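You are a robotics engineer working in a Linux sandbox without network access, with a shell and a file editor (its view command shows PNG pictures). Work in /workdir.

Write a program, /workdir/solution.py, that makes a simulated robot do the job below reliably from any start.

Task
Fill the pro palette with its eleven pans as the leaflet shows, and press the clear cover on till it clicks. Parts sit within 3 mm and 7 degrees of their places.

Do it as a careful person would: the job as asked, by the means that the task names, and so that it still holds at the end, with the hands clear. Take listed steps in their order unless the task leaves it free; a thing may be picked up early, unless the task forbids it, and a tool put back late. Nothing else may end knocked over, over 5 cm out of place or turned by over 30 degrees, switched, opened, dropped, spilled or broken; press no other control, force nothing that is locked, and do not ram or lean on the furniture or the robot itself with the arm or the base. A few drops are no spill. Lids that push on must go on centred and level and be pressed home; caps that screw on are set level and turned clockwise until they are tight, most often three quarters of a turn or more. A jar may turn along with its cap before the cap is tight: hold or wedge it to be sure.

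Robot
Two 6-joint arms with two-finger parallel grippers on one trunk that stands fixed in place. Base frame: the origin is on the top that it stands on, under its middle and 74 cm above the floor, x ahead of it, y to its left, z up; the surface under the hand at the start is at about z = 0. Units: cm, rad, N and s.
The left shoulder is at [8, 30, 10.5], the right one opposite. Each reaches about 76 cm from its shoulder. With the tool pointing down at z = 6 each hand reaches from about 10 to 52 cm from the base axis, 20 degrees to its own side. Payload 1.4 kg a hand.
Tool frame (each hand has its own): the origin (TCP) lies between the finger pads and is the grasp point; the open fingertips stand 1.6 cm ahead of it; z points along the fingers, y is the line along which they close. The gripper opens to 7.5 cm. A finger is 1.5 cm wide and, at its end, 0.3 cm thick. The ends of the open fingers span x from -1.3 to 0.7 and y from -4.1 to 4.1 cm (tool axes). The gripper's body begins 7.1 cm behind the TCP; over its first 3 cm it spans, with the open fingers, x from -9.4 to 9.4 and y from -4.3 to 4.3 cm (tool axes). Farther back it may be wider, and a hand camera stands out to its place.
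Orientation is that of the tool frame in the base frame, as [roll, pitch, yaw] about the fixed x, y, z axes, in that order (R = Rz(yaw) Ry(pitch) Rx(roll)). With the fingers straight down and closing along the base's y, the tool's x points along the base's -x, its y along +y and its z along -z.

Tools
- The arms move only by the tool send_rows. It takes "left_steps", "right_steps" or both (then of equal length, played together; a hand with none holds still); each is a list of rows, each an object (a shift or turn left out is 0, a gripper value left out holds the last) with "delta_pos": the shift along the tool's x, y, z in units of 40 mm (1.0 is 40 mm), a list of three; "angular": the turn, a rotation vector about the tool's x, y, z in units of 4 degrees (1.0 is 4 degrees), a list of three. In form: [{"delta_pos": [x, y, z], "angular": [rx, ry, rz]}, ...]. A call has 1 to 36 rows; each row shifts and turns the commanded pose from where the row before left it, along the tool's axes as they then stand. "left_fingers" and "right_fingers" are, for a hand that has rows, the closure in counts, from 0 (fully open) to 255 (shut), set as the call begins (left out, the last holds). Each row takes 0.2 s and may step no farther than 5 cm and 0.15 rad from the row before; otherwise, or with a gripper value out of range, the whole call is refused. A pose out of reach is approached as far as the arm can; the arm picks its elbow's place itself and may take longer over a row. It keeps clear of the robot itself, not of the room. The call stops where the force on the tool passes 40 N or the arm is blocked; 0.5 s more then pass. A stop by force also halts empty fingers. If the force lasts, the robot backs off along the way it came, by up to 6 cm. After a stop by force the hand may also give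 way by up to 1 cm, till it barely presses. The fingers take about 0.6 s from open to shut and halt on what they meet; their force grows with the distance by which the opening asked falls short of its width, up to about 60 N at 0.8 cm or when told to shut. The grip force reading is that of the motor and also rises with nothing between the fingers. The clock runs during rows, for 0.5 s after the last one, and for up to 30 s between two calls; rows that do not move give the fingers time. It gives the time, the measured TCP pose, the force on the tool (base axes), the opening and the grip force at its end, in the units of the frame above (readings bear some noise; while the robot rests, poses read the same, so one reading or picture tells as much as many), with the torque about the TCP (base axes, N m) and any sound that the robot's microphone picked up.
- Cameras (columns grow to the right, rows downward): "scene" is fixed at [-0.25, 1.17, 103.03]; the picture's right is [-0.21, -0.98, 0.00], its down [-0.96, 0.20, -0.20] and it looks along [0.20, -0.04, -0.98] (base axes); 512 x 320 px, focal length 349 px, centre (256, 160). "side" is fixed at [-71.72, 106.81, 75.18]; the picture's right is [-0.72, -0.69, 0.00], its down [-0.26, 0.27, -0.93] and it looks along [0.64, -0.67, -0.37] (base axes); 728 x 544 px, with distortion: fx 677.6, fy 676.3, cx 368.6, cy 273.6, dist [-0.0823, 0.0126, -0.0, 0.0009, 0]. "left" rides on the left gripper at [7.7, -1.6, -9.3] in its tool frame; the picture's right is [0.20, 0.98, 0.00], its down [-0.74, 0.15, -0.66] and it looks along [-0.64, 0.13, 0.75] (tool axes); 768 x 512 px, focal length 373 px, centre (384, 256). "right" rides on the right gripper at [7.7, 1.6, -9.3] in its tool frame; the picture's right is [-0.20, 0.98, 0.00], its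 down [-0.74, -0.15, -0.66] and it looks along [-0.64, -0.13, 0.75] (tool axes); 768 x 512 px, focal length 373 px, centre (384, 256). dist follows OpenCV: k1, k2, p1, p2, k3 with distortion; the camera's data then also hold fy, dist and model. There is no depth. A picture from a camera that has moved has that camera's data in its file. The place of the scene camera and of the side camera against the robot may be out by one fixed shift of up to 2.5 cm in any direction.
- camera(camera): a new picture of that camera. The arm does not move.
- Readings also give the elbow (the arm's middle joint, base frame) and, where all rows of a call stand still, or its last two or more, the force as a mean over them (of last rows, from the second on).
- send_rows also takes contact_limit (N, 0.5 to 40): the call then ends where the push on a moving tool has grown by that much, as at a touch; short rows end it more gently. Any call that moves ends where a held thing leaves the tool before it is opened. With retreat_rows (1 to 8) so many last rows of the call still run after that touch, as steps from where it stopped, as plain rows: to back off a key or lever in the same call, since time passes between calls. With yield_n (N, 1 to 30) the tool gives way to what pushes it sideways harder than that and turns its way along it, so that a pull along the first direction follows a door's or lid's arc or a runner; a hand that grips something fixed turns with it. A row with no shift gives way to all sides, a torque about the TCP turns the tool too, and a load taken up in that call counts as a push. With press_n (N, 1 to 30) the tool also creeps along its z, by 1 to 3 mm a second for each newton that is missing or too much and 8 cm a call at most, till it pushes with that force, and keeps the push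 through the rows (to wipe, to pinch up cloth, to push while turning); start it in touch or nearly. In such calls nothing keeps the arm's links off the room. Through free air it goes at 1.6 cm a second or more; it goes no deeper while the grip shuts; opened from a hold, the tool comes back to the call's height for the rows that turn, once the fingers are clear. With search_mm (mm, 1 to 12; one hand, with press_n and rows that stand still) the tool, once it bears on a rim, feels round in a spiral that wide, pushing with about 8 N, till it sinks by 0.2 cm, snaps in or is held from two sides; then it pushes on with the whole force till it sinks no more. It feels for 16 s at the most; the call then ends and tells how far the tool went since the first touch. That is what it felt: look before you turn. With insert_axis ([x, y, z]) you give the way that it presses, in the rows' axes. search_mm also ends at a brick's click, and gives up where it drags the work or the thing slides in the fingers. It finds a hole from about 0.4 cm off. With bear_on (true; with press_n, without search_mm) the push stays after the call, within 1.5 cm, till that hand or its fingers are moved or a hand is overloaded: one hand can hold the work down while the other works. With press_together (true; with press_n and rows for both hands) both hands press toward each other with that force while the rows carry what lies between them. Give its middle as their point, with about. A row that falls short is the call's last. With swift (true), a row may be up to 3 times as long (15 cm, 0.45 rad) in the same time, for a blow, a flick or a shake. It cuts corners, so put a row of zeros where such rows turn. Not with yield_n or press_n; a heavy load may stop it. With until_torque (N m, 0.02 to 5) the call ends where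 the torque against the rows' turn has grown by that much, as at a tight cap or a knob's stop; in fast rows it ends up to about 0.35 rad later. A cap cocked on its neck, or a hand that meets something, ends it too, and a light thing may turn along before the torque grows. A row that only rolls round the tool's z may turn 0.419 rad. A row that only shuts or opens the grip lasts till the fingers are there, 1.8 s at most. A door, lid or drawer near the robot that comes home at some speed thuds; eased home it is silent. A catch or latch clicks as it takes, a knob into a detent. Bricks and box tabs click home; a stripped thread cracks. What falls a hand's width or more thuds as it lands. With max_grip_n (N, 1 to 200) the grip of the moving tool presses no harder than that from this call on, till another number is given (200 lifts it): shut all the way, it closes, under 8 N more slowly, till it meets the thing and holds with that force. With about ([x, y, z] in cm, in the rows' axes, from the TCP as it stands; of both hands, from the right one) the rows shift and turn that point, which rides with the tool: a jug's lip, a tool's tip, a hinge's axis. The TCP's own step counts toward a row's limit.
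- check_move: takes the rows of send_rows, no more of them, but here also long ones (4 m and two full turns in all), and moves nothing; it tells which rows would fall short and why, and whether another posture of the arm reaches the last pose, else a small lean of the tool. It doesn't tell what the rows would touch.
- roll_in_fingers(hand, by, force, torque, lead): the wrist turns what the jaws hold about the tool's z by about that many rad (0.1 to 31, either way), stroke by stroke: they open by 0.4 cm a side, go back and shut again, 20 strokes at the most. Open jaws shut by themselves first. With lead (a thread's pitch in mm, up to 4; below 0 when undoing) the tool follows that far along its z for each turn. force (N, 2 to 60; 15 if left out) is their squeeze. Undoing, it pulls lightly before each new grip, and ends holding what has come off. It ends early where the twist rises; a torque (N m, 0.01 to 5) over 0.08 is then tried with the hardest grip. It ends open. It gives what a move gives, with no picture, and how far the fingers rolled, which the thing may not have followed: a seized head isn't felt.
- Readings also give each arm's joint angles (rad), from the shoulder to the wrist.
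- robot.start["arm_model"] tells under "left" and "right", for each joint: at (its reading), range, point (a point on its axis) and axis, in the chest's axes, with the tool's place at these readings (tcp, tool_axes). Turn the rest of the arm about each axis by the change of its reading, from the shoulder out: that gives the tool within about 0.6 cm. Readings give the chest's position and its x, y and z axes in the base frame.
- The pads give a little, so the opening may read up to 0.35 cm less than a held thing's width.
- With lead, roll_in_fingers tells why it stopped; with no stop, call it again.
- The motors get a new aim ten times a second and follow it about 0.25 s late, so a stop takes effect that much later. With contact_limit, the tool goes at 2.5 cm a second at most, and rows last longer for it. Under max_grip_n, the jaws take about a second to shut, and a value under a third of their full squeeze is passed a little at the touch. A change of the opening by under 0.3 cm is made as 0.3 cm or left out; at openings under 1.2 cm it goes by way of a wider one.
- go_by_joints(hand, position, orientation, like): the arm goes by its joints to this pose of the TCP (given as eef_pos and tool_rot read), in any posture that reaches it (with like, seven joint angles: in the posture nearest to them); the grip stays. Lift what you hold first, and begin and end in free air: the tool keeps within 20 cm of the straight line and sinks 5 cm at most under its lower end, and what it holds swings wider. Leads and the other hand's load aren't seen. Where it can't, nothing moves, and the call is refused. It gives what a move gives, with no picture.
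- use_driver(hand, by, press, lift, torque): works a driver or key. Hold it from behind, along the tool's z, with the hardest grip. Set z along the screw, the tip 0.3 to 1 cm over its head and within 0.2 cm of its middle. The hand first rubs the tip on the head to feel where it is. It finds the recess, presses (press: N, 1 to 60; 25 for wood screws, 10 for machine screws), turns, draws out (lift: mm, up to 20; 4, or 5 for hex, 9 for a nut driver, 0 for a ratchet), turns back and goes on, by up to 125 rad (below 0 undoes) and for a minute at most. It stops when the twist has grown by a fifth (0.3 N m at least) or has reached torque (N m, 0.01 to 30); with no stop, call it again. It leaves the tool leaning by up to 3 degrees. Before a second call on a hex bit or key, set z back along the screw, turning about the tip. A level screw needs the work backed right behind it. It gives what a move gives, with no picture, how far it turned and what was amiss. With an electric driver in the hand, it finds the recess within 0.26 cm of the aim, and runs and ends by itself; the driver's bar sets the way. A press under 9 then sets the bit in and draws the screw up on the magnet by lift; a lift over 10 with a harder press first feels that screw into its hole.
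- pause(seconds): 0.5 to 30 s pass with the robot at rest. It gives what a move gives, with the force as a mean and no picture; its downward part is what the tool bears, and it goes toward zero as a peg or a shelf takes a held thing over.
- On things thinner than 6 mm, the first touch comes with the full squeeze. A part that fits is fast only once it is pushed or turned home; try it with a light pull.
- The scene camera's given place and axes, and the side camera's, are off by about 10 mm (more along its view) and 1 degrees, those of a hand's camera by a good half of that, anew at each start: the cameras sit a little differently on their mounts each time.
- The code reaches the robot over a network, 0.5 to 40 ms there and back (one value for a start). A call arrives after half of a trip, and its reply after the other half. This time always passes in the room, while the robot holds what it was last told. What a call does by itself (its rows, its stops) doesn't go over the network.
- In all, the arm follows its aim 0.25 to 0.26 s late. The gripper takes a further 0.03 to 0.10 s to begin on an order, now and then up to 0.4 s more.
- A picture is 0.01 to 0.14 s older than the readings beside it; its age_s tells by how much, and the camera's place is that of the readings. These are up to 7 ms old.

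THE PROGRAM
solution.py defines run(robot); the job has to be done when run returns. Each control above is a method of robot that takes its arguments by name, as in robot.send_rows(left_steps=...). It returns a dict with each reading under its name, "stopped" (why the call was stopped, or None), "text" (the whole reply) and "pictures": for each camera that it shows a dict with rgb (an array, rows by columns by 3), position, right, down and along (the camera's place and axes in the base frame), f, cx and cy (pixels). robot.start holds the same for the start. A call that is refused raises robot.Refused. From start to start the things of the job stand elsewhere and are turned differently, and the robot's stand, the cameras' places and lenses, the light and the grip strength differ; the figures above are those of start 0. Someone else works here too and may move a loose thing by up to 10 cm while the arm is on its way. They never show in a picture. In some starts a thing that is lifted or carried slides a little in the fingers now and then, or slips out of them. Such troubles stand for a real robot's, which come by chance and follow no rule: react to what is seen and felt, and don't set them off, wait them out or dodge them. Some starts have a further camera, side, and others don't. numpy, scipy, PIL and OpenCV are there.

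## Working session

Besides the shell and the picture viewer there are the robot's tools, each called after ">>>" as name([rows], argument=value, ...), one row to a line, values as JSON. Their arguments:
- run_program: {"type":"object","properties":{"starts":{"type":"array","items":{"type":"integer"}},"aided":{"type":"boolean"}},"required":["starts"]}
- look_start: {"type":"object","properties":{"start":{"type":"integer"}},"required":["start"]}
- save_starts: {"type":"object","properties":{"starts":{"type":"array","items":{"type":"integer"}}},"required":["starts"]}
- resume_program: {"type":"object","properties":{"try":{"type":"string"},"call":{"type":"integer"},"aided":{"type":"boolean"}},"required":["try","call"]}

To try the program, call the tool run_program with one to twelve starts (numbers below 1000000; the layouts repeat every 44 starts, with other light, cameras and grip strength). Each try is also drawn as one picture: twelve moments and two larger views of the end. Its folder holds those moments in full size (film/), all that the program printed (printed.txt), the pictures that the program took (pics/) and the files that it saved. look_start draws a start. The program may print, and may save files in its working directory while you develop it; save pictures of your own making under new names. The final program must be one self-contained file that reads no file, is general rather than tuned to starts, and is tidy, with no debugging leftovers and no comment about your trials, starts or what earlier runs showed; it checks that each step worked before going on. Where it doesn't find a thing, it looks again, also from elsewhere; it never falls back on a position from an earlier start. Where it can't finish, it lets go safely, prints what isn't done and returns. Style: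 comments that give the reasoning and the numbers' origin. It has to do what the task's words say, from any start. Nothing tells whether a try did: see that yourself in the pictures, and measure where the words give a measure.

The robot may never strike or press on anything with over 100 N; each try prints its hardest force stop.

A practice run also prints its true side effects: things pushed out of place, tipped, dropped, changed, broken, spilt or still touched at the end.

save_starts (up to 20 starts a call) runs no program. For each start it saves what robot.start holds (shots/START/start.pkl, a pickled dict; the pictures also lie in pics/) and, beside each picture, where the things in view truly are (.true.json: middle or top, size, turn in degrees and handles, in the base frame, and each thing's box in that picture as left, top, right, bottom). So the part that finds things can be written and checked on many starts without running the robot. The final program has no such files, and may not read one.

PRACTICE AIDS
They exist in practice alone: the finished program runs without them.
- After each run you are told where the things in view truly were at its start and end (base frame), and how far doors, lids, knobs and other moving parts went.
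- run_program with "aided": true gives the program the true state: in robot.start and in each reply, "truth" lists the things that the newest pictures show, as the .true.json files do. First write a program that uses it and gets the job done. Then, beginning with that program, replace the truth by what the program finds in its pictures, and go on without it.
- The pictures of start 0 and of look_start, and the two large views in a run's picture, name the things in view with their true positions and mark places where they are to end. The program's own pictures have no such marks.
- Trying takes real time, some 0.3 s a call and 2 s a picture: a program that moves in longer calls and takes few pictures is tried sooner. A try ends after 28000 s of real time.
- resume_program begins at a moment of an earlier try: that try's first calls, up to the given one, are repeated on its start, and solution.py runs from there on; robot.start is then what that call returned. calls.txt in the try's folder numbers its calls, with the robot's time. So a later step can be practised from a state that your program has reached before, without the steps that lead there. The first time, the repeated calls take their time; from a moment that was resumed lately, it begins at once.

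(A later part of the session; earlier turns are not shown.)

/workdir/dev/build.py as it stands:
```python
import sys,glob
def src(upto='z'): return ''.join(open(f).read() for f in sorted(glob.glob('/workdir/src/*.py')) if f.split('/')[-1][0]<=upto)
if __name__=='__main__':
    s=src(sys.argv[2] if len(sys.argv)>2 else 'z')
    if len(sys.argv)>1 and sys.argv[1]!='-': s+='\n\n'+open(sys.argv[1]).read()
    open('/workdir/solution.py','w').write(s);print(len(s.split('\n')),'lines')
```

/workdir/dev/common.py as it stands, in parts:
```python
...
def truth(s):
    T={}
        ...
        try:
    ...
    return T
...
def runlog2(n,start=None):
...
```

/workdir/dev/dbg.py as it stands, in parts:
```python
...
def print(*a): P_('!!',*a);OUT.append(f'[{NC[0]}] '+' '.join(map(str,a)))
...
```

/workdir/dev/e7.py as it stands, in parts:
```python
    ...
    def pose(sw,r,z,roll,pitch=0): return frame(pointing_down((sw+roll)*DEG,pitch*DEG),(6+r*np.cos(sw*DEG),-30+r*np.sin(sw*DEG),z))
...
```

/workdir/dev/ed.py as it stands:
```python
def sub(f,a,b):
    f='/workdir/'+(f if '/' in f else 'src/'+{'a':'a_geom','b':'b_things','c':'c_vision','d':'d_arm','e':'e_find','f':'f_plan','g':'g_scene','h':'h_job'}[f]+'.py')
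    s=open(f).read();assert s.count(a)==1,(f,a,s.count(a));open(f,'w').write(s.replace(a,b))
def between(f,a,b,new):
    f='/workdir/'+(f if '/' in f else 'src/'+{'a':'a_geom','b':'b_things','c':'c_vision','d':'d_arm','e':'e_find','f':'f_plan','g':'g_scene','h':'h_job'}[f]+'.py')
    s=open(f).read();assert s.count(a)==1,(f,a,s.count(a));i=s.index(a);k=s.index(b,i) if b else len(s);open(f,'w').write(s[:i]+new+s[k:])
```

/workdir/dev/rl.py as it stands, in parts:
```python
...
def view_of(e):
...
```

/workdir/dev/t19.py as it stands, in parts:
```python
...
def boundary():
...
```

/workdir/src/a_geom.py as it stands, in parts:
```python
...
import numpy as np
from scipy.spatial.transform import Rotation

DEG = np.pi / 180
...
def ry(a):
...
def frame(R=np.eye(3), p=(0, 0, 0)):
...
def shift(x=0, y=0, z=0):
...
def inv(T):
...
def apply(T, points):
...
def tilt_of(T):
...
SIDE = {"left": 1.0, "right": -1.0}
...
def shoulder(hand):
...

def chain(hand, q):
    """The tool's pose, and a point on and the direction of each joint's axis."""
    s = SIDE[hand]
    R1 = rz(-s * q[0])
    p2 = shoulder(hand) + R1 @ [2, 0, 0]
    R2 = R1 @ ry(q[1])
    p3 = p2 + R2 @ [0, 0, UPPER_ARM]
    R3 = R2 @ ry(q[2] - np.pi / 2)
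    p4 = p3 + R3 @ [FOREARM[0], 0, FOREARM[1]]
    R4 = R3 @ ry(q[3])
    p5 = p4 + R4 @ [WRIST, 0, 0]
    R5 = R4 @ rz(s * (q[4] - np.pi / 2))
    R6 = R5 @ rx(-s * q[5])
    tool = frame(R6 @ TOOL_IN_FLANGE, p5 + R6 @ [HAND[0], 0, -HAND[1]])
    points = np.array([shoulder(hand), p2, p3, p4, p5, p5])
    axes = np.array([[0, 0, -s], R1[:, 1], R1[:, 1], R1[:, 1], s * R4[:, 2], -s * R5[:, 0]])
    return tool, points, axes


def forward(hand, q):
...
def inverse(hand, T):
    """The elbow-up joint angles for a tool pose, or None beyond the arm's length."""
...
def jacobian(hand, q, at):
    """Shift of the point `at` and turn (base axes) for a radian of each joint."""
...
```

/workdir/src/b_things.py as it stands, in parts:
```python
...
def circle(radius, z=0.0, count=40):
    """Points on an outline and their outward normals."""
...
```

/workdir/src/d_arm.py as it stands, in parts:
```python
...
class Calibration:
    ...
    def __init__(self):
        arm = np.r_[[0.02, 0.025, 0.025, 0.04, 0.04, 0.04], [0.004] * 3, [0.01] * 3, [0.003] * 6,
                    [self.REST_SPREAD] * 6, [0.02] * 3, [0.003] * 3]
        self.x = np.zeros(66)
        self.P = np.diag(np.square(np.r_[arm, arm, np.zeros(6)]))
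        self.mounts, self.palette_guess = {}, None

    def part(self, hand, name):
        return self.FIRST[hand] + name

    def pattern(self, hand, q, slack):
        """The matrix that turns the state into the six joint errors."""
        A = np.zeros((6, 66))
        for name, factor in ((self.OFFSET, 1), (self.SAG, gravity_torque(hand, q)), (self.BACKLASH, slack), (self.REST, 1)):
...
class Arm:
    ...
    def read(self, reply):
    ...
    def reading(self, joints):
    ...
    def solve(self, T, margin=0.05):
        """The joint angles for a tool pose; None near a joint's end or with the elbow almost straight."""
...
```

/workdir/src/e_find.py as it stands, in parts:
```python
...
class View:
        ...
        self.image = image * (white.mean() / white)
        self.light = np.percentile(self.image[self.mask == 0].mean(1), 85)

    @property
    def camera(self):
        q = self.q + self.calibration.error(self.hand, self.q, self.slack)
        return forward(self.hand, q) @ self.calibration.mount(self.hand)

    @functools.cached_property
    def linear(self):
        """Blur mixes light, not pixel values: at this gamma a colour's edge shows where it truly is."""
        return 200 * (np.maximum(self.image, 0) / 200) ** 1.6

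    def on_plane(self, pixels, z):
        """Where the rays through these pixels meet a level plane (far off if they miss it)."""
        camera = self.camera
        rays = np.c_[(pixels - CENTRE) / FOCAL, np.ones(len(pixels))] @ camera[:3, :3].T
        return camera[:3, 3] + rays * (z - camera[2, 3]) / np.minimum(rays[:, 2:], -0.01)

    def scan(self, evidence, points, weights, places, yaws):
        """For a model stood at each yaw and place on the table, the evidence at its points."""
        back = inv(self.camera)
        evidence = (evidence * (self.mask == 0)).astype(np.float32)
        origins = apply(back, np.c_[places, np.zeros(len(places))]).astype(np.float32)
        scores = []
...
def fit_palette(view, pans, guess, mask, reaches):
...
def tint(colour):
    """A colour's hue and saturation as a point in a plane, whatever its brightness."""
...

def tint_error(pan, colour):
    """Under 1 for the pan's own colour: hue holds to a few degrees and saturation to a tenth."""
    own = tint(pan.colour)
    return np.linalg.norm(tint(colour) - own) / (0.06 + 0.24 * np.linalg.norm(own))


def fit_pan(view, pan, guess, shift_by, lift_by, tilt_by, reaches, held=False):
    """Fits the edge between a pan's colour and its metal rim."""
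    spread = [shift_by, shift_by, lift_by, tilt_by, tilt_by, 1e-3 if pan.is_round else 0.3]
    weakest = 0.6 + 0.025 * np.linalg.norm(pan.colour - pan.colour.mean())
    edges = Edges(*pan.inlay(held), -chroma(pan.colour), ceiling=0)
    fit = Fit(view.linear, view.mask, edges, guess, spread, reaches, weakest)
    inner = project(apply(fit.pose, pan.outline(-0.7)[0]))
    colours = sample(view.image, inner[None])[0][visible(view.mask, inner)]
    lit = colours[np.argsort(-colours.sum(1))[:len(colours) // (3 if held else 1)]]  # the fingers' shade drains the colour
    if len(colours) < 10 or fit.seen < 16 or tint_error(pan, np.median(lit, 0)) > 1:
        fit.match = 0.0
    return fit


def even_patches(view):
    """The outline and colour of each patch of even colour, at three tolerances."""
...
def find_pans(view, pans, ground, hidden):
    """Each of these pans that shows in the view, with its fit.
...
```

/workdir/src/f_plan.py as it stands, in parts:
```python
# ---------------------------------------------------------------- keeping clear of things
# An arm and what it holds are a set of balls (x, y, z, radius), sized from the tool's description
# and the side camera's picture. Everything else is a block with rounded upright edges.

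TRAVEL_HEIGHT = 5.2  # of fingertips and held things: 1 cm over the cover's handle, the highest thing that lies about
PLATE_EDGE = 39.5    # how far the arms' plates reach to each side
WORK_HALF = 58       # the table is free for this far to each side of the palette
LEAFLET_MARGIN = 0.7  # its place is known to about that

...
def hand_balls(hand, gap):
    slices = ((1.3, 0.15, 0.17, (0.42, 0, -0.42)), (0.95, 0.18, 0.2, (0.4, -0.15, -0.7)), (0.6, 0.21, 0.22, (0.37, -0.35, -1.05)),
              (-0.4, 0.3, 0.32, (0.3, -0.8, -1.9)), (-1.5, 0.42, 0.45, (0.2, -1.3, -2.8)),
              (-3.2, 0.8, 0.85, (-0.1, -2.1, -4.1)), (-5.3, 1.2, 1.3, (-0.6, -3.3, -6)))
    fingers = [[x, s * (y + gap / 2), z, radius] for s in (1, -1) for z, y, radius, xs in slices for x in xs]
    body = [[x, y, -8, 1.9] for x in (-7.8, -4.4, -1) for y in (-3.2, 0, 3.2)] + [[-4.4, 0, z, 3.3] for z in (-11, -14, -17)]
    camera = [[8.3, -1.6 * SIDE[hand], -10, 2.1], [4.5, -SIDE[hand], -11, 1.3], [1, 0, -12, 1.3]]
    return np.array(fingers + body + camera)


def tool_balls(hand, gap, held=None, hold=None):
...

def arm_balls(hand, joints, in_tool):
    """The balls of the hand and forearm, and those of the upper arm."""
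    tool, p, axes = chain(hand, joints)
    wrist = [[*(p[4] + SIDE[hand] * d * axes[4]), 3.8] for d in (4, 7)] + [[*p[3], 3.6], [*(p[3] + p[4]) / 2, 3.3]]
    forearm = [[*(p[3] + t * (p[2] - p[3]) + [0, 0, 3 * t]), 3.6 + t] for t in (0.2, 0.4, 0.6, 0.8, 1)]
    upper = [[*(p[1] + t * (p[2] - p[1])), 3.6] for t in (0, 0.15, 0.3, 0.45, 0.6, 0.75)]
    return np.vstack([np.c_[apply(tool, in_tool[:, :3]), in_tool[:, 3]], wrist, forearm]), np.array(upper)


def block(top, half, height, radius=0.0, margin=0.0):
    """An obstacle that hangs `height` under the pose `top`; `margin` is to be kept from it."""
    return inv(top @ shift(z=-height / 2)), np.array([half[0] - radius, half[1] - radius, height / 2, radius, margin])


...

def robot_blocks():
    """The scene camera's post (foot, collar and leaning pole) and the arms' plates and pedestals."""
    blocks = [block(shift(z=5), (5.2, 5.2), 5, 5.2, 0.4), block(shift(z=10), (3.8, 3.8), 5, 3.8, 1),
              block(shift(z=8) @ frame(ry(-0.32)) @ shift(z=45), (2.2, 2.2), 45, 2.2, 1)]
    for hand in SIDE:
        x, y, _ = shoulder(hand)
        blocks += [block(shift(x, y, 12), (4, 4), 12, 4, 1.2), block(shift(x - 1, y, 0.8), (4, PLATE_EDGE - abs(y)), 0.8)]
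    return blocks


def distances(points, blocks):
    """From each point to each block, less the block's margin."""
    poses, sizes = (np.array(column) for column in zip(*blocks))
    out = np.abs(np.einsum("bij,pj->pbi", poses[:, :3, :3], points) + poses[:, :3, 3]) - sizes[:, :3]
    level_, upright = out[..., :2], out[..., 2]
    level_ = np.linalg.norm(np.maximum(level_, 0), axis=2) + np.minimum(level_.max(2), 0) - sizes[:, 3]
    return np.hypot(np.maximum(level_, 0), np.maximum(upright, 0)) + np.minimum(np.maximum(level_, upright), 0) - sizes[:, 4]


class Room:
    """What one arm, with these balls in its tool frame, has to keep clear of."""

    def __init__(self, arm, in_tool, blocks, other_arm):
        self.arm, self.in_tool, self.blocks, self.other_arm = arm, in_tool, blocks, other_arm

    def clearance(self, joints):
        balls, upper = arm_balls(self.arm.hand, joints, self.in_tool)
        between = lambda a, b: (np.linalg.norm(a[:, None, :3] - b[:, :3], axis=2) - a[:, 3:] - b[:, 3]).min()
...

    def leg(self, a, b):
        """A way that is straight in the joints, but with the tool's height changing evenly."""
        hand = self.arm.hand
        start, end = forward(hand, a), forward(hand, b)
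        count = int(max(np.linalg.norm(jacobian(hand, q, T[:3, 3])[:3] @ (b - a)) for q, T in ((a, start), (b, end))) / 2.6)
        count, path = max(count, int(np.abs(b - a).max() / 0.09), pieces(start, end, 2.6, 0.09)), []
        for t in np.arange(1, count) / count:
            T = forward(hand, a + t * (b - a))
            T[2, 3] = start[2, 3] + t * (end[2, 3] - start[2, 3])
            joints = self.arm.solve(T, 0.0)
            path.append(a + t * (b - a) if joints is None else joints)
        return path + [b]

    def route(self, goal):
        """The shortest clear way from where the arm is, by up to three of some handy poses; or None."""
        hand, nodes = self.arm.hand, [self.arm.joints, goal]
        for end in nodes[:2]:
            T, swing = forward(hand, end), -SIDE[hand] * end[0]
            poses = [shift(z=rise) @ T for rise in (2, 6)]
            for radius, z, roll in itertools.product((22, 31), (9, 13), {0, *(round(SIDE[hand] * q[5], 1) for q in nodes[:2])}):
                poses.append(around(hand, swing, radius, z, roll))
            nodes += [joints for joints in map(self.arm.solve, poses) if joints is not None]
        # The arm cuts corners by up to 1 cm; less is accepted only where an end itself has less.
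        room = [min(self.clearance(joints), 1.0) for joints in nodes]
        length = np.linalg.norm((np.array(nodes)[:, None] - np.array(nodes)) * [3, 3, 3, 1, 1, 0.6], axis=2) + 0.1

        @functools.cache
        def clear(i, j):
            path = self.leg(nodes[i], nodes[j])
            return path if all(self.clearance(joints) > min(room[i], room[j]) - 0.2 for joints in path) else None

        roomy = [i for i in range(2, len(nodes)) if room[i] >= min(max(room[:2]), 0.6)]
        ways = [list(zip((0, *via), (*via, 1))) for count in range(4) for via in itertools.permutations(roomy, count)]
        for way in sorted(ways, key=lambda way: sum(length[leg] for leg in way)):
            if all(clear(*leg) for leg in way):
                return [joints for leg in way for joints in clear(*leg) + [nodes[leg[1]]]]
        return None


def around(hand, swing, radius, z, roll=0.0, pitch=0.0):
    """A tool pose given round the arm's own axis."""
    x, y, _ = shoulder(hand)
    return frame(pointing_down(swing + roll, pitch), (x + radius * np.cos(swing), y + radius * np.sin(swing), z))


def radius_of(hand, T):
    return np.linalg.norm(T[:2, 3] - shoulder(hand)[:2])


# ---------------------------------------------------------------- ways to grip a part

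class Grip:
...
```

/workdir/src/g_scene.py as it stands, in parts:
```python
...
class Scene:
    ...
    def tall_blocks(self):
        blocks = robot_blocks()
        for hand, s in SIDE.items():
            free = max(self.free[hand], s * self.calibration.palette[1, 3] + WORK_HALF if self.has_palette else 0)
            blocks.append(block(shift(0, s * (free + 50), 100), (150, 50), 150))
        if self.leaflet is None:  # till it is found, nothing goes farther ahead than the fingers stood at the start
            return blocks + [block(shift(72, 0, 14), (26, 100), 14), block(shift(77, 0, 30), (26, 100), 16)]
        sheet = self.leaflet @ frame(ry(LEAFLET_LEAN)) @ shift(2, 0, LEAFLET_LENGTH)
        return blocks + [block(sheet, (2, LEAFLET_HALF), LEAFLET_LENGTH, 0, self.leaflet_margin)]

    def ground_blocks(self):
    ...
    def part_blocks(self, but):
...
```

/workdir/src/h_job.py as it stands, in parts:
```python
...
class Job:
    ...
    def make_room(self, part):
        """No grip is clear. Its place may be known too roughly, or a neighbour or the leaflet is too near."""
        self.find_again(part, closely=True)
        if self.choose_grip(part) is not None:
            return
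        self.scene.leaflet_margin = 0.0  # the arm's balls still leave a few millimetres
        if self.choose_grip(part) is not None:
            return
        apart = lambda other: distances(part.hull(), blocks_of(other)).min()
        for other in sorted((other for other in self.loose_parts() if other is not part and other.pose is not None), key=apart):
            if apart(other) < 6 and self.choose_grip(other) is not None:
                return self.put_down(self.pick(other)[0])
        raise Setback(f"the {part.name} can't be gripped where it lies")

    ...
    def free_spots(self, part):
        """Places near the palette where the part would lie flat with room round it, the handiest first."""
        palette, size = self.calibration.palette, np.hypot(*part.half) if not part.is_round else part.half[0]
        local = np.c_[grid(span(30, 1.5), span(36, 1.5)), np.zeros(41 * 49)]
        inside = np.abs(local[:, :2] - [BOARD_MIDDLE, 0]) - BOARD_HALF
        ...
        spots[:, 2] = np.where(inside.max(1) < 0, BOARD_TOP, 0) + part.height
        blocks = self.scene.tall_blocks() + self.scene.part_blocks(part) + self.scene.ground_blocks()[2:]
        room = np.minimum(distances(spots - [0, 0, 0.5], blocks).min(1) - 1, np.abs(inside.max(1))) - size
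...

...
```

```bash
cd /workdir/dev; cat > x1.py <<'E'
from ed import *
between('f','# An arm and what it holds are a set','TRAVEL_HEIGHT =','''# An arm and what it holds are a set of balls (x, y, z, radius). Everything else is a block with
# rounded upright edges. The robot's own sizes come from the tool's description and from where
# check_move says that the arm would meet the robot's body; they agree with that to about 3 mm.

''')
sub('f',"PLATE_EDGE = 39.5    # how far the arms' plates reach to each side","PLATE_EDGE = 39.5    # how far the arms' plates reach to each side")
sub('f',"LEAFLET_MARGIN = 0.7  # its place is known to about that","LEAFLET_MARGIN = 1.2  # its place is known to about that\nOWN_MARGIN = 0.5     # from the robot's body, as a command leads the arm by about that")
between('f',"    body = [[x, y, -8, 1.9]","    return np.array(fingers","""    body = [[x, y, -6.6, 0.6] for x in (-9, -6.75, -4.5, -2.25, 0) for y in (-3.85, -1.3, 1.3, 3.85) if x in (-9, 0) or abs(y) > 3]
    body += [[x, y, -9, 1.3] for x in (-8.1, -4.5, -1) for y in (-3, 3)] + [[-3.5, 0, z, 3.5] for z in (-11, -14, -17)]
    camera = [[8.6, -1.9 * SIDE[hand], -10.7, 1.5], [4.7, -SIDE[hand], -11, 0.8], [1, 0, -12, 0.8]]
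""")
between('f',"def arm_balls(","def block(",'''def arm_balls(hand, joints, in_tool):
    """The balls of the hand and forearm, and those of the shoulder and upper arm."""
    tool, p, axes = chain(hand, joints)
    wrist = [[*(p[4] + SIDE[hand] * d * axes[4]), 3.1] for d in (4.4, 6.8)] + [[*p[3], 3.6], [*(p[3] + p[4]) / 2, 3.3]]
    forearm = [[*(p[3] + t * (p[2] - p[3]) + [0, 0, 3 * t]), 3.6 + t] for t in (0.2, 0.4, 0.6, 0.8, 1)]
    upper = [[*(0.8 * p[1] + 0.2 * p[0] - [0, 0, 0.9]), 5.6], [*(p[1] + 0.134 * (p[2] - p[1])), 4.9]]
    upper += [[*(p[1] + t * (p[2] - p[1])), 3.8] for t in (0.3, 0.4, 0.5, 0.6, 0.75)]
    return np.vstack([np.c_[apply(tool, in_tool[:, :3]), in_tool[:, 3]], wrist, forearm]), np.array(upper)


''')
between('f',"def robot_blocks(","def distances(",'''@functools.cache
def robot_blocks():
    """The scene camera's post (foot, collar and leaning pole) and the arms' plates."""
    post = [block(shift(z=5.3), (5.45, 5.45), 6, 5.45), block(shift(z=9.9), (3.4, 3.4), 6, 3.4),
            block(shift(0.45, 0, 8) @ frame(ry(-0.35)) @ shift(z=45), (2.3, 2.3), 45, 2.3)]
    return post + [block(shift(*shoulder(hand)[:2], 5.1), (3.2, 10.3), 6, 3.2, 1.35) for hand in SIDE]


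''')
between('f',"class Room:","    def leg(",'''def between(a, b):
    """The least distance between two sets of balls."""
    return (np.linalg.norm(a[:, None, :3] - b[:, :3], axis=2) - a[:, 3:] - b[:, 3]).min()


class Room:
    """What one arm, with these balls in its tool frame, has to keep clear of."""

    def __init__(self, arm, in_tool, blocks, other_arm):
        self.arm, self.in_tool, self.blocks, self.other_arm = arm, in_tool, blocks, other_arm

    def from_robot(self, balls, upper):
        return min((distances(balls[:, :3], robot_blocks()) - balls[:, 3:]).min(), between(balls[:len(self.in_tool)], upper))

    def clearance(self, joints):
        balls, upper = arm_balls(self.arm.hand, joints, self.in_tool)
        own = self.from_robot(balls, upper)
        if own < 4:  # the controller guards the robot's body too, and it goes by the motors' readings
            own = min(own, self.from_robot(*arm_balls(self.arm.hand, self.arm.reading(joints), self.in_tool)) - OWN_MARGIN)
        return min(own, (distances(balls[:, :3], self.blocks) - balls[:, 3:]).min(), between(np.vstack([balls, upper]), self.other_arm) - 2)

''')
between('f',"    def route(","def around(",'''    def route(self, goal):
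        """The shortest clear way from where the arm is, by some handy poses; or None."""
        hand, nodes, sideways = self.arm.hand, [self.arm.joints, goal], []
        for end in nodes[:2]:
            T, swing = forward(hand, end), -SIDE[hand] * end[0]
            poses = [shift(z=rise) @ T for rise in (2, 6)]
            for radius, z, roll in itertools.product((22, 31), (9, 13), {0, *(round(SIDE[hand] * q[5], 1) for q in nodes[:2])}):
                poses.append(around(hand, swing, radius, z, roll))
            nodes += [joints for joints in map(self.arm.solve, poses) if joints is not None]
            sideways += [shift(*away * way[:2], rise) @ T for way in circle(1, 0, 8)[0] for away, rise in ((3, 1), (8, 3))]
        return self.shortest(nodes) or self.shortest(nodes + [joints for joints in map(self.arm.solve, sideways) if joints is not None])

    def shortest(self, nodes):
        """From the first of these joint angles to the second. A leg is checked only once a best way wants it."""
        # The arm cuts corners by up to 1 cm; less is accepted only where an end itself has less.
        room = np.minimum([self.clearance(joints) for joints in nodes], 1.0)
        length = np.linalg.norm((np.array(nodes)[:, None] - np.array(nodes)) * [3, 3, 3, 1, 1, 0.6], axis=2) + 0.1
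        length[2 + np.flatnonzero(room[2:] < min(room[:2].max(), 0.6))] = np.inf

        @functools.cache
        def clear(i, j):
            path = self.leg(nodes[i], nodes[j])
            return path if all(self.clearance(joints) > min(room[i], room[j]) - 0.2 for joints in path) else None

        for _ in range(400):
            before, legs = dijkstra(length, indices=0, return_predecessors=True)[1], [(1, None)]
            if before[1] < 0:
                return None
            while legs[0][0] != 0:
                legs.insert(0, (before[legs[0][0]], legs[0][0]))
            blocked = next((leg for leg in legs[:-1] if clear(*leg) is None), None)
            if blocked is None:
                return [joints for leg in legs[:-1] for joints in clear(*leg) + [nodes[leg[1]]]]
            length[blocked] = np.inf
        return None


''')
sub('a',"from scipy.spatial.transform","from scipy.sparse.csgraph import dijkstra\nfrom scipy.spatial.transform")
sub('g',"        blocks = robot_blocks()\n","        blocks = []\n")
sub('h',"blocks = self.scene.tall_blocks() + self.scene.part_blocks(part) + self.scene.ground_blocks()[2:]","blocks = robot_blocks() + self.scene.tall_blocks() + self.scene.part_blocks(part) + self.scene.ground_blocks()[2:]")
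sub('h',"self.scene.leaflet_margin = 0.0  # the arm's balls still leave a few millimetres","self.scene.leaflet_margin = LEAFLET_MARGIN / 3")
E
python x1.py; cat > t19b.py <<'E'
from t19 import *
import types
B=boundary();v=[]
for b in B:
    it=tool_balls(b['h'],b['gap']);r=Room(None,it,None,None);v.append(r.from_robot(*arm_balls(b['h'],b['q'],it)))
print(np.percentile(v,[0,2,10,50,90,98,99,100]))
E
python t19b.py; time python t10.py 0 44
```

```text
[-1.38 -0.71 -0.43 -0.08  0.2   0.43  0.55  1.38]
0 [ 26.6 -20.5] r0 r0 r0 r0 r0 r0 r0 l29R l8 r0 r0 r0 4.7
1 [ 26.6 -10.5] r0 r0 l0 l0R r0 r0 l0 l0 l0 l0R l8 r0 4.8
2 [ 26.6 -15.5] r0 l0R l8 l0R r8 r0 r0 l8 r0 r0 r0 r0 5.3
3 [ 26.6 -20.5] r0 r0 r0 r0 r0 l0R l0R r0 r0 r0 r0 r0 5.6
4 [ 26.6 -15.5] r0 r0 r0 r-8 r8 l0R r-15ns r0 l0 l0R r0 r0 7.8
5 [ 26.6 -10.5] r0 l36R r0 r-8 r8 r0 r0 l-8 l0 l0R l8 r0 5.5
6 [ 21.6 -15.5] r0 l0R r0 r-8 r0 l8 l0 r0 r0 r0 r0 r0 6.6
7 [ 26.6 -20.5] r0 r0 l0R l0R r8 r-8 l0R l15R r0 r0 r0 r0 4.3
8 [ 26.6 -20.5] r0 l0R r0 r0 r0 r0 l0R r0 r0 r0 r0 r0 5.4
9 [21.6 -5.5] r0 r0 l0 r8 r0 l0 l0 l0 l0 l0 l0 r0 6.1
10 [ 26.6 -10.5] r0 r0 l0 r0 r0 l0 l0 l0 l0 l0R l8 r0 5.1
11 [ 26.6 -20.5] r0 l8R r0 r0 r0 r15 l0R r0 r0 r0 r0 r0 5.2
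12 [ 26.6 -20.5] r0 r-8 r0 l8R r0 r0 l0R l0R r0 r0 r0 r0 4.3
13 [ 26.6 -20.5] r0 r0 r0 l22R r0 r0 l0R r0 l8 r0 r0 r0 4.9
14 [ 26.6 -15.5] r0 l0R l8 l29R r0 r0 r0 r0 r0 r0 r-8 r0 5.3
15 [ 26.6 -20.5] r0 r0 r0 l0R r0 l15R r0 r0 r0 r0 r0 r0 5.9
16 [ 26.6 -10.5] r0 r0 l0 l0R r0 l0 r0 l0 l0 l0R r0 r0 4.7
17 [ 26.6 -20.5] r0 r0 l0R r0 r0 r8 r0 r0 r0 r0 r0 r0 5.5
18 [ 26.6 -20.5] r0 l22Rn r0 l0R r-15ns l0R r0 r0 r0 r0 r0 r0 6.1
19 [ 26.6 -10.5] r0 r-8 l0 r0 r0 r8 r0 l0 l0 l0R l8 r0 4.1
20 [ 26.6 -20.5] r0 r0 r8 l29R r0 r8 r0 r8 l8 r0 r0 r0 5.5
21 [ 26.6 -20.5] r0n r0 l0R r0 r0 r0 r-8 r0 r0 r0 r0 r0 4.8
22 [ 26.6 -10.5] r0 r0 r0 l0R l0R l0 l0 l0 l0 l0R r0 r0 5.3
23 [ 26.6 -20.5] r0 r0 l0R l36R r0 r0 r0 r0 r0 r0 l0R r0 4.4
24 [ 26.6 -20.5] r0 r0 r0 r0 r0 r0 l0R r0 r0 r0 r-8 r0 5.4
25 [ 26.6 -20.5] r0 l15R l0R r0 r8 r-8 r8 r0 r8 r0 r0 r0 5.1
26 [21.6 -5.5] r0 r0 l0 l8 r0 l8 l0 l0 l0 l0 l0 r0 6.3
27 [26.6 19.5] l0 l0 l0 l0 l8 l0 l0 l8 l0 l8 l0 l0 4.6
28 [ 26.6 -20.5] r0 r0 r0 l0R r0 r0 r8 r0 l8 l0R r0 r0 4.9
29 [ 26.6 -20.5] r0 r0 r8 r0 r0 r0 l0R l0R r0 r-8 r0 r0 5.0
30 [ 21.6 -15.5] r0 r0 r0 l0R r0 r-8n l0 l0 l0 l0R l8R r0 5.7
31 [ 26.6 -20.5] r0 r0 r0 l0R r0 l0R r0 r0 l8 l0R r0 r0 4.7
32 [26.6 -0.5] r8 r0 l0 l0 r0 l0 l0 l0 l0 l0 l0 r0 5.6
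33 [ 26.6 -10.5] r0 r15 r0 l0R r0 l0 r0 r0 l0 l0R r0 r0 5.4
34 [ 26.6 -10.5] r0 r0 l0 l29R r0 r0 l0 r0 l0 r0 l8 r0 5.1
35 [ 26.6 -10.5] r0 r0 l0 l0R r0 l8 r0 l0 l0 l0R r0 r0 5.2
36 [ 26.6 -20.5] r0 r0 r0 l0R r0n l8R r0 l0R r0 r0 l0R r0 4.7
37 [ 26.6 -20.5] r0 l0R l0R r0 r0 r0 r0 r0 l8 r0 r0 r0 5.5
38 [ 21.6 -10.5] r0 l8 l0 r0 r8 l0 l0 l0 l0 l0R r0 r0 5.1
39 [26.6 -0.5] r0 l8 l0 l0 r0 l0 l0 l0 l0 l0 l0 r0 5.4
40 [26.6 -5.5] r0n r8 l0 r0 r0 l0 l0 l-8 r0 l8 l0 r0 6.2
41 [ 26.6 -10.5] r0 r0 l0 l0R r0 r8 l0 l0 l43R l15R l8 r0 4.5
42 [ 26.6 -15.5] r0 r0 l8 r0 r0 r0 l0R r0 r0 l8R r0 r0 4.3
43 [ 26.6 -20.5] r0 r0 l0R r0 r0 r0 r0 r0 r-8 r0 r0 r0 5.6
528 76
real	3m52.558s
user	3m51.083s
sys	0m0.227s
```

```bash
cd /workdir/dev; python - <<'E'
from common import *
for s in range(44):
    tr=truth(s)
    for k,t in tr.items():
        if t.get('tilt',0)>2 and ('pan' in k or 'cover' in k):
            b=tr['beige work board']['centre'];print(s,k,t['centre'],t['tilt'],t['yaw'],np.round(np.array(t['centre'])-b,1)[:2])
print(tr['pink lip pan'])
E
```

```text
1 palette cover [30.9, -38.6, 2.5] 4 55.0 [ -0.7 -28.1]
2 face powder pan [46.5, 10.6, 1.3] 14 11.0 [14.9 26.1]
2 orange lip pan [39.4, 14.2, 1.1] 14 34.0 [ 7.8 29.7]
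2 palette cover [31.2, -44.0, 2.5] 4 89.0 [ -0.4 -28.5]
3 purple shadow pan [20.3, 8.3, 1.2] 26 -23.0 [-11.3  28.8]
6 palette cover [28.0, -44.1, 2.5] 4 -98.0 [  1.4 -28.6]
8 orange lip pan [29.0, 8.4, 1.2] 24 178.0 [-2.6 28.9]
9 purple shadow pan [15.3, 23.0, 1.3] 33 -151.0 [-11.3  28.5]
12 orange lip pan [46.4, 5.6, 1.2] 20 32.0 [14.8 26.1]
12 blue shadow pan [19.7, 8.8, 1.1] 20 -63.0 [-11.9  29.3]
12 palette cover [24.4, -45.4, 2.4] 4 17.0 [ -7.2 -24.9]
13 red lip pan [16.9, 8.7, 1.1] 21 -1.0 [-14.7  29.2]
15 purple shadow pan [29.1, 8.0, 1.3] 36 -103.0 [-2.5 28.5]
15 yellow shadow pan [16.5, -3.0, 1.1] 21 -141.0 [-15.1  17.5]
16 orange lip pan [47.4, 17.0, 1.1] 19 -61.0 [15.8 27.5]
18 pink lip pan [16.7, -28.9, 1.2] 19 118.0 [-14.9  -8.4]
18 teal shadow pan [16.5, 0.5, 1.1] 21 0.0 [-15.1  21. ]
20 red lip pan [34.1, 8.1, 1.3] 23 35.0 [ 2.5 28.6]
22 red lip pan [37.5, 18.3, 1.2] 23 101.0 [ 5.9 28.8]
22 teal shadow pan [16.5, 10.4, 1.1] 22 -33.0 [-15.1  20.9]
22 palette cover [26.1, -38.7, 2.3] 5 166.0 [ -5.5 -28.2]
26 face powder pan [10.3, 11.2, 1.1] 10 -114.0 [-16.3  16.7]
26 red lip pan [41.6, 18.7, 1.1] 22 -180.0 [15.  24.2]
26 orange lip pan [20.7, 23.3, 1.2] 20 121.0 [-5.9 28.8]
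28 purple shadow pan [23.6, 8.2, 1.2] 28 35.0 [-8.  28.7]
31 palette cover [26.1, -48.9, 2.5] 4 -122.0 [ -5.5 -28.4]
33 blue shadow pan [16.9, 8.5, 1.2] 29 69.0 [-14.7  19. ]
34 red lip pan [16.5, 11.2, 1.1] 21 -95.0 [-15.1  21.7]
36 face powder pan [16.1, 6.8, 1.2] 12 118.0 [-15.5  27.3]
37 purple shadow pan [17.0, 6.6, 1.3] 30 -28.0 [-14.6  27.1]
39 green shadow pan [16.8, 16.2, 1.2] 27 126.0 [-14.8  16.7]
39 palette cover [32.5, -30.5, 2.4] 4 -29.0 [  0.9 -30. ]
40 yellow shadow pan [27.8, 23.2, 1.2] 27 49.0 [-3.8 28.7]
40 palette cover [23.3, -30.8, 2.3] 4 -46.0 [ -8.3 -25.3]
41 palette cover [30.1, -40.5, 2.4] 4 -14.0 [ -1.5 -30. ]
42 yellow shadow pan [46.6, 9.9, 1.2] 23 -116.0 [15.  25.4]
{'name': 'pink lip pan', 'centre': [41.4, -29.3, 1.5], 'size': [2.8, 2.8, 1.4], 'yaw': -90.0, 'tilt': 0, 'foot_top_z': [0.8, 2.2], 'box': [399, 285, 419, 298]}
```

```bash
cd /workdir/dev; cat v3.py rl.py; grep -n "contour" ../runs/018_start21/dbg.txt | head; sed -n 25,60p ../runs/018_start21/dbg.txt | cut -c1-200
```

```text
from common import *
import sys
n,*s=sys.argv[1].split(':');L=runlog2(int(n),s[0] if s else None);idx=[int(i) for i in sys.argv[2].split(',')]
x0,y0,x1,y1=[int(v) for v in sys.argv[3].split(',')] if len(sys.argv)>3 else (0,0,768,512)
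n=int(sys.argv[4]) if len(sys.argv)>4 else 2
mont([rgb_of(L[i])[y0:y1,x0:x1] for i in idx],n,'/workdir/dev/a.png',1400/n/(x1-x0),lab=idx)
from build import src
from common import *
import types,sys
exec(src());np.set_printoptions(precision=2,suppress=True,linewidth=170)
def view_of(e):
    cal=Calibration();cal.__dict__.update(pickle.loads(e['cal']))
    arm=types.SimpleNamespace(hand=e['hand'],calibration=cal,q=e['q'],slack=e['slack'],gap=e['gap']);v=View(arm,rgb_of(e))
    sc=Scene(cal);sc.leaflet=e['leaflet']
    for p,s in zip(sc.pans,e['seated']): p.seated=s
    return v,sc
def draw(v,image,mask,edges,T,k=1,im=None,weakest=2):
    im=cv2.resize(np.clip(v.image,0,255).astype(np.uint8),None,fx=k,fy=k,interpolation=cv2.INTER_CUBIC) if im is None else im
    u,n=edges.in_picture(T);keep=visible(mask,u);u,n=u[keep],n[keep]
    o,s=find_edges(image,u,n,edges[keep],2)
    for a,b,c,d in zip(u,n,o,s):
        cv2.circle(im,tuple(np.round(((a+.5)*k-.5)*16).astype(int)),20,(0,255,0) if abs(c)<.8 and d>weakest else (255,0,0) if d>weakest else (0,128,255),-1,cv2.LINE_AA,4)
    return im
19:[40] grip contour pan at [14.  10.3  1.6] tilt 0 right pitch 0 gap 6.8 cost 0.0 direct cpu 12
22:[45] grip contour pan at [14.3 11.   1.7] tilt 0 right pitch 0 gap 6.8 cost 0.0 direct cpu 12
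25:[49] grip contour pan at [14.2 11.   1.6] tilt 0 right pitch 0 gap 6.8 cost 0.0 direct cpu 13
28:[53] grip contour pan at [14.2 11.   1.6] tilt 0 right pitch 0 gap 6.8 cost 0.0 direct cpu 14
31:[57] grip contour pan at [14.3 11.   1.7] tilt 0 right pitch 0 gap 6.8 cost 0.0 direct cpu 14
34:[61] grip contour pan at [14.3 11.   1.7] tilt 0 right pitch 0 gap 6.8 cost 0.0 direct cpu 15
36:[63] !! Setback: no way to grip the contour pan was found
38:[65] grip contour pan at [14.3 10.9  1.7] tilt 0 right pitch 0 gap 6.8 cost 0.0 direct cpu 15
43:[82]       entered contour pan aside 0.07 up 0.39 stretch 1.000
47:[95]       entered contour pan aside 0.06 up 0.06 stretch 0.992
[49] grip contour pan at [14.2 11.   1.6] tilt 0 right pitch 0 gap 6.8 cost 0.0 direct cpu 13
[51] look 18 r [14.4 10.9  6.8]  - 
[53] look 19 r [14.4  1.9 15. ]  - 
[53] grip contour pan at [14.2 11.   1.6] tilt 0 right pitch 0 gap 6.8 cost 0.0 direct cpu 14
[55] look 20 r [14.4 10.9  6.8]  - 
[57] look 21 r [14.4  1.9 15.1]  - 
[57] grip contour pan at [14.3 11.   1.7] tilt 0 right pitch 0 gap 6.8 cost 0.0 direct cpu 14
[59] look 22 r [14.4 11.   6.8]  - 
[61] look 23 r [14.4  1.9 15. ]  - 
[61] grip contour pan at [14.3 11.   1.7] tilt 0 right pitch 0 gap 6.8 cost 0.0 direct cpu 15
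[63] look 24 r [14.5 11.1  6.7]  - 
[63] !! Setback: no way to grip the contour pan was found
[65] look 25 r [14.4  1.8 14.9]  - 
[65] grip contour pan at [14.3 10.9  1.7] tilt 0 right pitch 0 gap 6.8 cost 0.0 direct cpu 15
[67] look 26 r [14.4 10.8  6.5] pal 0.94/118 s4.2 corr 0.29 0.6 
[74] look 27 r [ 32.1 -20.8   7.8] pal 0.99/243 s2.7 corr 0.12 0.2 held d 0.18 0.8 depth 0.71 aside 0.18 up 3.55 tilt 0.4 turn 0.2
[76] look 28 r [ 32.  -20.6   5.3] pal 0.98/249 s2.6 corr 0.07 0.1 held d 0.00 0.7 depth 0.71 aside 0.08 up 1.06 tilt 1.0 turn 1.0
[81]       trim 4 miss mm [-0.2 -0.2] height -0.00
[82]       entered contour pan aside 0.07 up 0.39 stretch 1.000
[83] look 29 r [ 32.  -20.7   4.7] pal 0.99/242 s1.9 corr 0.04 0.1 held d 0.01 1.9 depth 0.71 aside 0.09 up 0.43 tilt 1.5 turn 1.0
[86] look 30 r [ 32.1 -20.8   5.3] pal 0.98/245 s3.0 corr 0.04 0.1 held d 0.10 0.7 depth 0.79 aside 0.12 up 1.11 tilt 0.8 turn 0.3
[94]       trim 7 miss mm [-0.  -0.6] height 0.05
[95]       entered contour pan aside 0.06 up 0.06 stretch 0.992
[98] look 31 r [ 32.2 -20.4   6.7] pal 0.86/280 s0.9 corr 0.04 0.1 
[98]    home contour pan True 0.04 -0.08 0.2 0.2
[98] grip face powder pan at [38.5 18.9  1.2] tilt 0 left pitch 0 gap 6.8 cost 0.0 relay cpu 16
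[101] look 32 l [38.5 19.   6.8]  - 
[107] look 33 l [ 9.6 -7.2  7.6] pal 0.81/102 s3.1 corr 0.16 0.6 held d 0.26 0.7 depth 0.77 aside 22.34 up 3.28 tilt 1.1 turn 0.0
[111] grip face powder pan at [ 9.9 -7.3  1.4] tilt 0 right pitch 0 gap 6.8 cost 0.0 direct cpu 17
[114] look 34 r [10.  -7.4  6.6]  - 
[120] look 35 r [ 31.2 -14.2   7.2] pal 0.93/155 s4.2 corr 0.12 0.2 held d 0.08 0.7 depth 0.73 aside 0.25 up 2.94 tilt 0.5 turn 0.0
[122] look 36 r [ 31.  -14.    5.3] pal 0.94/147 s3.0 corr 0.09 0.1 held d 0.01 0.0 depth 0.72 aside 0.13 up 1.07 tilt 1.0 turn 0.0
[129]       trim 7 miss mm [-0.2  0.2] height 0.39
[130]       entered face powder pan aside 0.11 up -0.01 stretch 1.000
[133] look 37 r [ 31.3 -14.2   6.6] pal 0.74/184 s3.6 corr 0.09 0.2 
[133]    home face powder pan True 0.09 -0.04 0.5 0.0
```

```bash
cd /workdir/dev; python v3.py 18:21 18,24,26,19; cat > t23.py <<'E'
from rl import *
L=runlog2(18,21)
for i in (18,20,22,24,26):
    v,sc=view_of(L[i]);pan=sc.pans[1];print(i,v.light)
    for outline,colour in even_patches(v):
        m=v.on_plane(outline,1.4).mean(0)
        if np.linalg.norm(m[:2]-[14.3,11])<2.5: print('   ',m,colour,'%.2f'%tint_error(pan,colour),cv2.minAreaRect(v.on_plane(outline,1.4)[:,:2].astype(np.float32))[1])
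    print([(p.name,f.match) for p,f in find_pans(v,[pan],sc.ground,sc.hidden).items()])
E
python t23.py
```

```text
18 214.92978
    [13.77 10.79  1.4 ] [118.19  94.54  91.18] 1.44 (4.862645149230957, 2.361579656600952)
    [15.95 12.16  1.4 ] [109.16 110.46 112.29] 2.92 (0.40897679328918457, 0.27489036321640015)
    [13.62 10.72  1.4 ] [118.29  94.63  91.33] 1.45 (4.829444408416748, 2.325507164001465)
    [13.72 10.73  1.4 ] [118.23  94.61  91.3 ] 1.45 (4.912781238555908, 2.412837028503418)
[]
20 226.61006
    [15.67  9.92  1.4 ] [82.21 82.06 80.09] 2.70 (0.4597885012626648, 0.08116444200277328)
    [13.79 10.45  1.4 ] [124.92 100.14  96.64] 1.46 (4.860343933105469, 2.3611419200897217)
    [15.94 12.03  1.4 ] [113.61 114.73 116.91] 2.92 (0.6996200680732727, 0.23496113717556)
    [16.51 10.02  1.4 ] [146.92 145.59 140.59] 2.62 (4.267485618591309, 0.6422383189201355)
    [13.88 10.69  1.4 ] [124.97 100.19  96.69] 1.46 (4.823217391967773, 2.325413465499878)
    [13.89 10.63  1.4 ] [124.95 100.19  96.72] 1.46 (4.904561996459961, 2.4114530086517334)
[]
22 209.10966
    [15.38  8.79  1.4 ] [76.5  76.08 75.12] 2.72 (0.4479339122772217, 0.07211518287658691)
    [15.64  9.95  1.4 ] [74.8  74.36 72.95] 2.69 (0.4606233537197113, 0.08012404292821884)
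    [13.64 10.75  1.4 ] [114.65  91.59  88.46] 1.44 (4.859938144683838, 2.3591995239257812)
    [15.92 12.06  1.4 ] [104.27 105.6  107.07] 2.92 (0.7158951163291931, 0.2648256719112396)
    [16.39  9.65  1.4 ] [135.36 134.29 129.55] 2.62 (4.288563251495361, 0.6504354476928711)
    [13.7  10.69  1.4 ] [114.69  91.65  88.53] 1.44 (4.831427574157715, 2.3215112686157227)
    [13.62 10.75  1.4 ] [114.68  91.66  88.56] 1.45 (4.914746284484863, 2.408212661743164)
[]
24 215.54158
    [15.48 10.22  1.4 ] [104.44 105.36 107.44] 2.92 (0.6326217651367188, 0.09752648323774338)
    [13.81 10.4   1.4 ] [118.29  94.74  91.53] 1.46 (4.8522562980651855, 2.3651509284973145)
    [15.94 12.16  1.4 ] [109.96 111.66 113.7 ] 2.95 (0.5424817800521851, 0.20453102886676788)
    [16.4   9.84  1.4 ] [138.5  137.15 132.26] 2.61 (4.310834884643555, 0.6087640523910522)
    [13.74 10.62  1.4 ] [118.36  94.8   91.6 ] 1.46 (4.825154781341553, 2.3251733779907227)
    [13.72 10.83  1.4 ] [118.32  94.79  91.59] 1.46 (4.908198356628418, 2.4099764823913574)
[]
26 209.66125
    [12.47 12.22  1.4 ] [156.07 156.18 154.29] 2.75 (0.5914273858070374, 0.1135210394859314)
    [13.99  9.98  1.4 ] [109.46  75.01  63.89] 0.08 (4.737066268920898, 2.262167453765869)
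    [16.06 11.98  1.4 ] [144.73 144.26 139.83] 2.66 (0.4576384723186493, 0.13111311197280884)
    [14.   10.08  1.4 ] [109.47  74.99  63.87] 0.08 (4.7075324058532715, 2.2361574172973633)
    [14.22 10.15  1.4 ] [109.46  75.05  63.93] 0.09 (4.784574031829834, 2.3140740394592285)
[('contour pan', 1.0)]
```

View /workdir/dev/a.png

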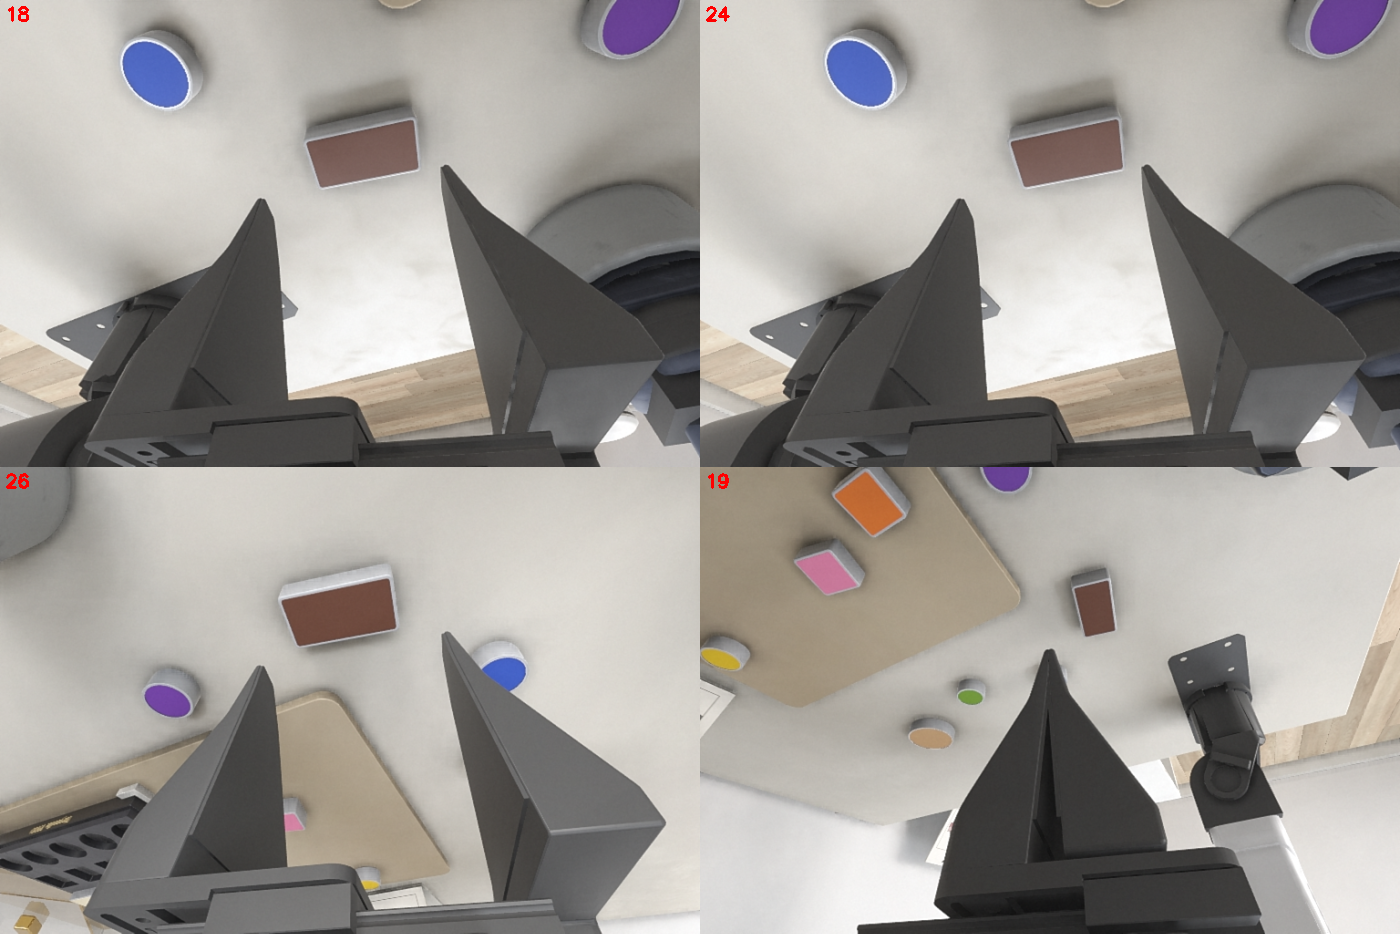

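```bash
cd /workdir/dev; cat > x2.py <<'E'
from ed import *
between('e','def tint_error(','def fit_pan(','''def tint_error(pan, colour):
    """Under 1 for the pan's own colour. Its hue holds to a few degrees, but glare pales it, a dark one to under half."""
    own, seen = tint(pan.colour), tint(colour)
    own = own * np.clip(seen @ own / (own @ own), 1 / (1 + (76 / pan.colour.mean()) ** 2.2), 1)
    return np.linalg.norm(seen - own) / (0.06 + 0.24 * np.linalg.norm(own))


''')
sub('d',"""        self.mounts, self.palette_guess = {}, None
""","""        self.mounts, self.palette_guess = {}, None
        # The joints' errors turn the hand by degrees, but they shift its fingertips by some millimetres only.
        for hand, (swing, radius) in itertools.product(SIDE, ((-0.6, 24), (0, 42), (0.6, 30))):
            T = around(hand, swing, radius, 5)
            q = inverse(hand, T)
            H = jacobian(hand, q, T[:3, 3])[:3] @ self.pattern(hand, q, np.zeros(6))
            self.P -= self.P @ H.T @ np.linalg.solve(H @ self.P @ H.T + 0.7 ** 2 * np.eye(3), H @ self.P)
""")
s=open('/workdir/src/f_plan.py').read();i=s.index('def around(');k=s.index('# ---------------------------------------------------------------- ways to grip')
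piece=s[i:k];open('/workdir/src/f_plan.py','w').write(s[:i]+s[k:])
sub('a','def chain(hand, q):',piece+'def chain(hand, q):')
E
python x2.py; cat > t24.py <<'E'
from rl import *
import collections
R=collections.defaultdict(list)
for s in (27,41,34,5,20,4,6,21,32,37):
    L=runlog2(18,s)
    for e in L[2::2]:
        if not any(e['seated'][:4]) or e['held']=='cover' or e['file'] is None: continue
        v,sc=view_of(e);mask=v.mask
        g=inv(v.camera)@sc.calibration.palette
        if g[2,3]<5 or np.linalg.norm(g[:3,3])>26: continue
        f=fit_palette(v,sc.pans,g,mask,(4,2,2))
        if f.match<.85 or f.seen<200: continue
        for p in sc.pans:
            if p.seated:
                fit=fit_pan(v,p,f.pose@p.seat,.08,.3,.1,(7,4,2,2))
                if fit.match>.85 and fit.seen>=38:
                    off=inv(f.pose@p.seat)@fit.pose;R[p.name].append([off[2,3],tilt_of(off)/DEG,np.linalg.norm(fit.pose[:3,3]),np.hypot(*off[:2,3]),s])
for k,v in R.items(): v=np.array(v);print(k,len(v),np.percentile(v[:,0],[1,10,50,90,99]),'tilt',np.percentile(v[:,1],[50,90,99]),'aside',np.percentile(v[:,3],[50,90,99]),[round(np.median(v[v[:,4]==s,0]),2).item() for s in np.unique(v[:,4])])
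E
time python t24.py
```

```text
highlighter pan 39 [-0.13 -0.09 -0.05 -0.01  0.01] tilt [0.94 1.38 1.85] aside [0.05 0.07 0.1 ] [-0.05, -0.04, -0.03, -0.08, -0.05, -0.06, -0.06, -0.07, -0.03, -0.07]
face powder pan 46 [-0.1  -0.04 -0.02 -0.    0.01] tilt [0.48 0.79 1.26] aside [0.05 0.08 0.1 ] [-0.01, -0.02, -0.02, -0.02, -0.02, -0.03, -0.02, -0.02, -0.04, -0.0]
orange lip pan 71 [-0.08 -0.04 -0.01  0.01  0.07] tilt [0.42 0.59 0.74] aside [0.03 0.04 0.05] [-0.02, 0.01, -0.06, -0.0, -0.01, -0.05, 0.0, -0.0, 0.01, -0.02]
pink lip pan 38 [-0.08 -0.06 -0.03 -0.    0.01] tilt [0.43 0.7  0.76] aside [0.04 0.06 0.07] [-0.02, 0.01, -0.03, -0.02, -0.02, -0.04, -0.03, -0.05, -0.02, -0.02]
green shadow pan 55 [-0.09 -0.03  0.02  0.07  0.11] tilt [0.45 1.18 1.77] aside [0.05 0.07 0.09] [0.02, 0.01, 0.0, 0.08, 0.03, -0.03, 0.04, 0.02, -0.02, 0.02]
contour pan 37 [-0.15 -0.11 -0.07 -0.03 -0.02] tilt [1.03 2.18 3.25] aside [0.07 0.13 0.15] [-0.08, -0.07, -0.11, -0.08, -0.08, -0.06, -0.04, -0.07, -0.04, -0.08]
red lip pan 38 [-0.09 -0.02  0.01  0.03  0.04] tilt [0.51 0.85 1.78] aside [0.03 0.06 0.07] [0.0, 0.02, -0.01, 0.03, 0.01, 0.01, 0.02, 0.01, 0.05, 0.01]
purple shadow pan 41 [-0.09 -0.06 -0.01  0.06  0.08] tilt [1.4  2.08 2.88] aside [0.04 0.08 0.1 ] [-0.04, -0.08, 0.03, -0.03, 0.06, -0.01, 0.04, -0.03, 0.02, -0.02]
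teal shadow pan 20 [-0.15 -0.07 -0.05 -0.02  0.2 ] tilt [1.46 1.76 4.87] aside [0.03 0.06 0.15] [-0.04, -0.05, 0.24, -0.04, -0.02, -0.09, -0.05, -0.03, -0.06]
yellow shadow pan 18 [-0.07 -0.06  0.    0.06  0.07] tilt [0.76 1.16 1.26] aside [0.04 0.1  0.12] [-0.01, 0.05, 0.06, 0.01, -0.06, -0.06, -0.03, -0.02, 0.0]
blue shadow pan 10 [-0.08 -0.05 -0.    0.03  0.03] tilt [1.66 2.48 2.71] aside [0.03 0.05 0.05] [-0.03, 0.02, -0.03, 0.03, -0.03, 0.0, 0.03, -0.04]
real	0m22.120s
user	0m19.837s
sys	0m1.723s
```

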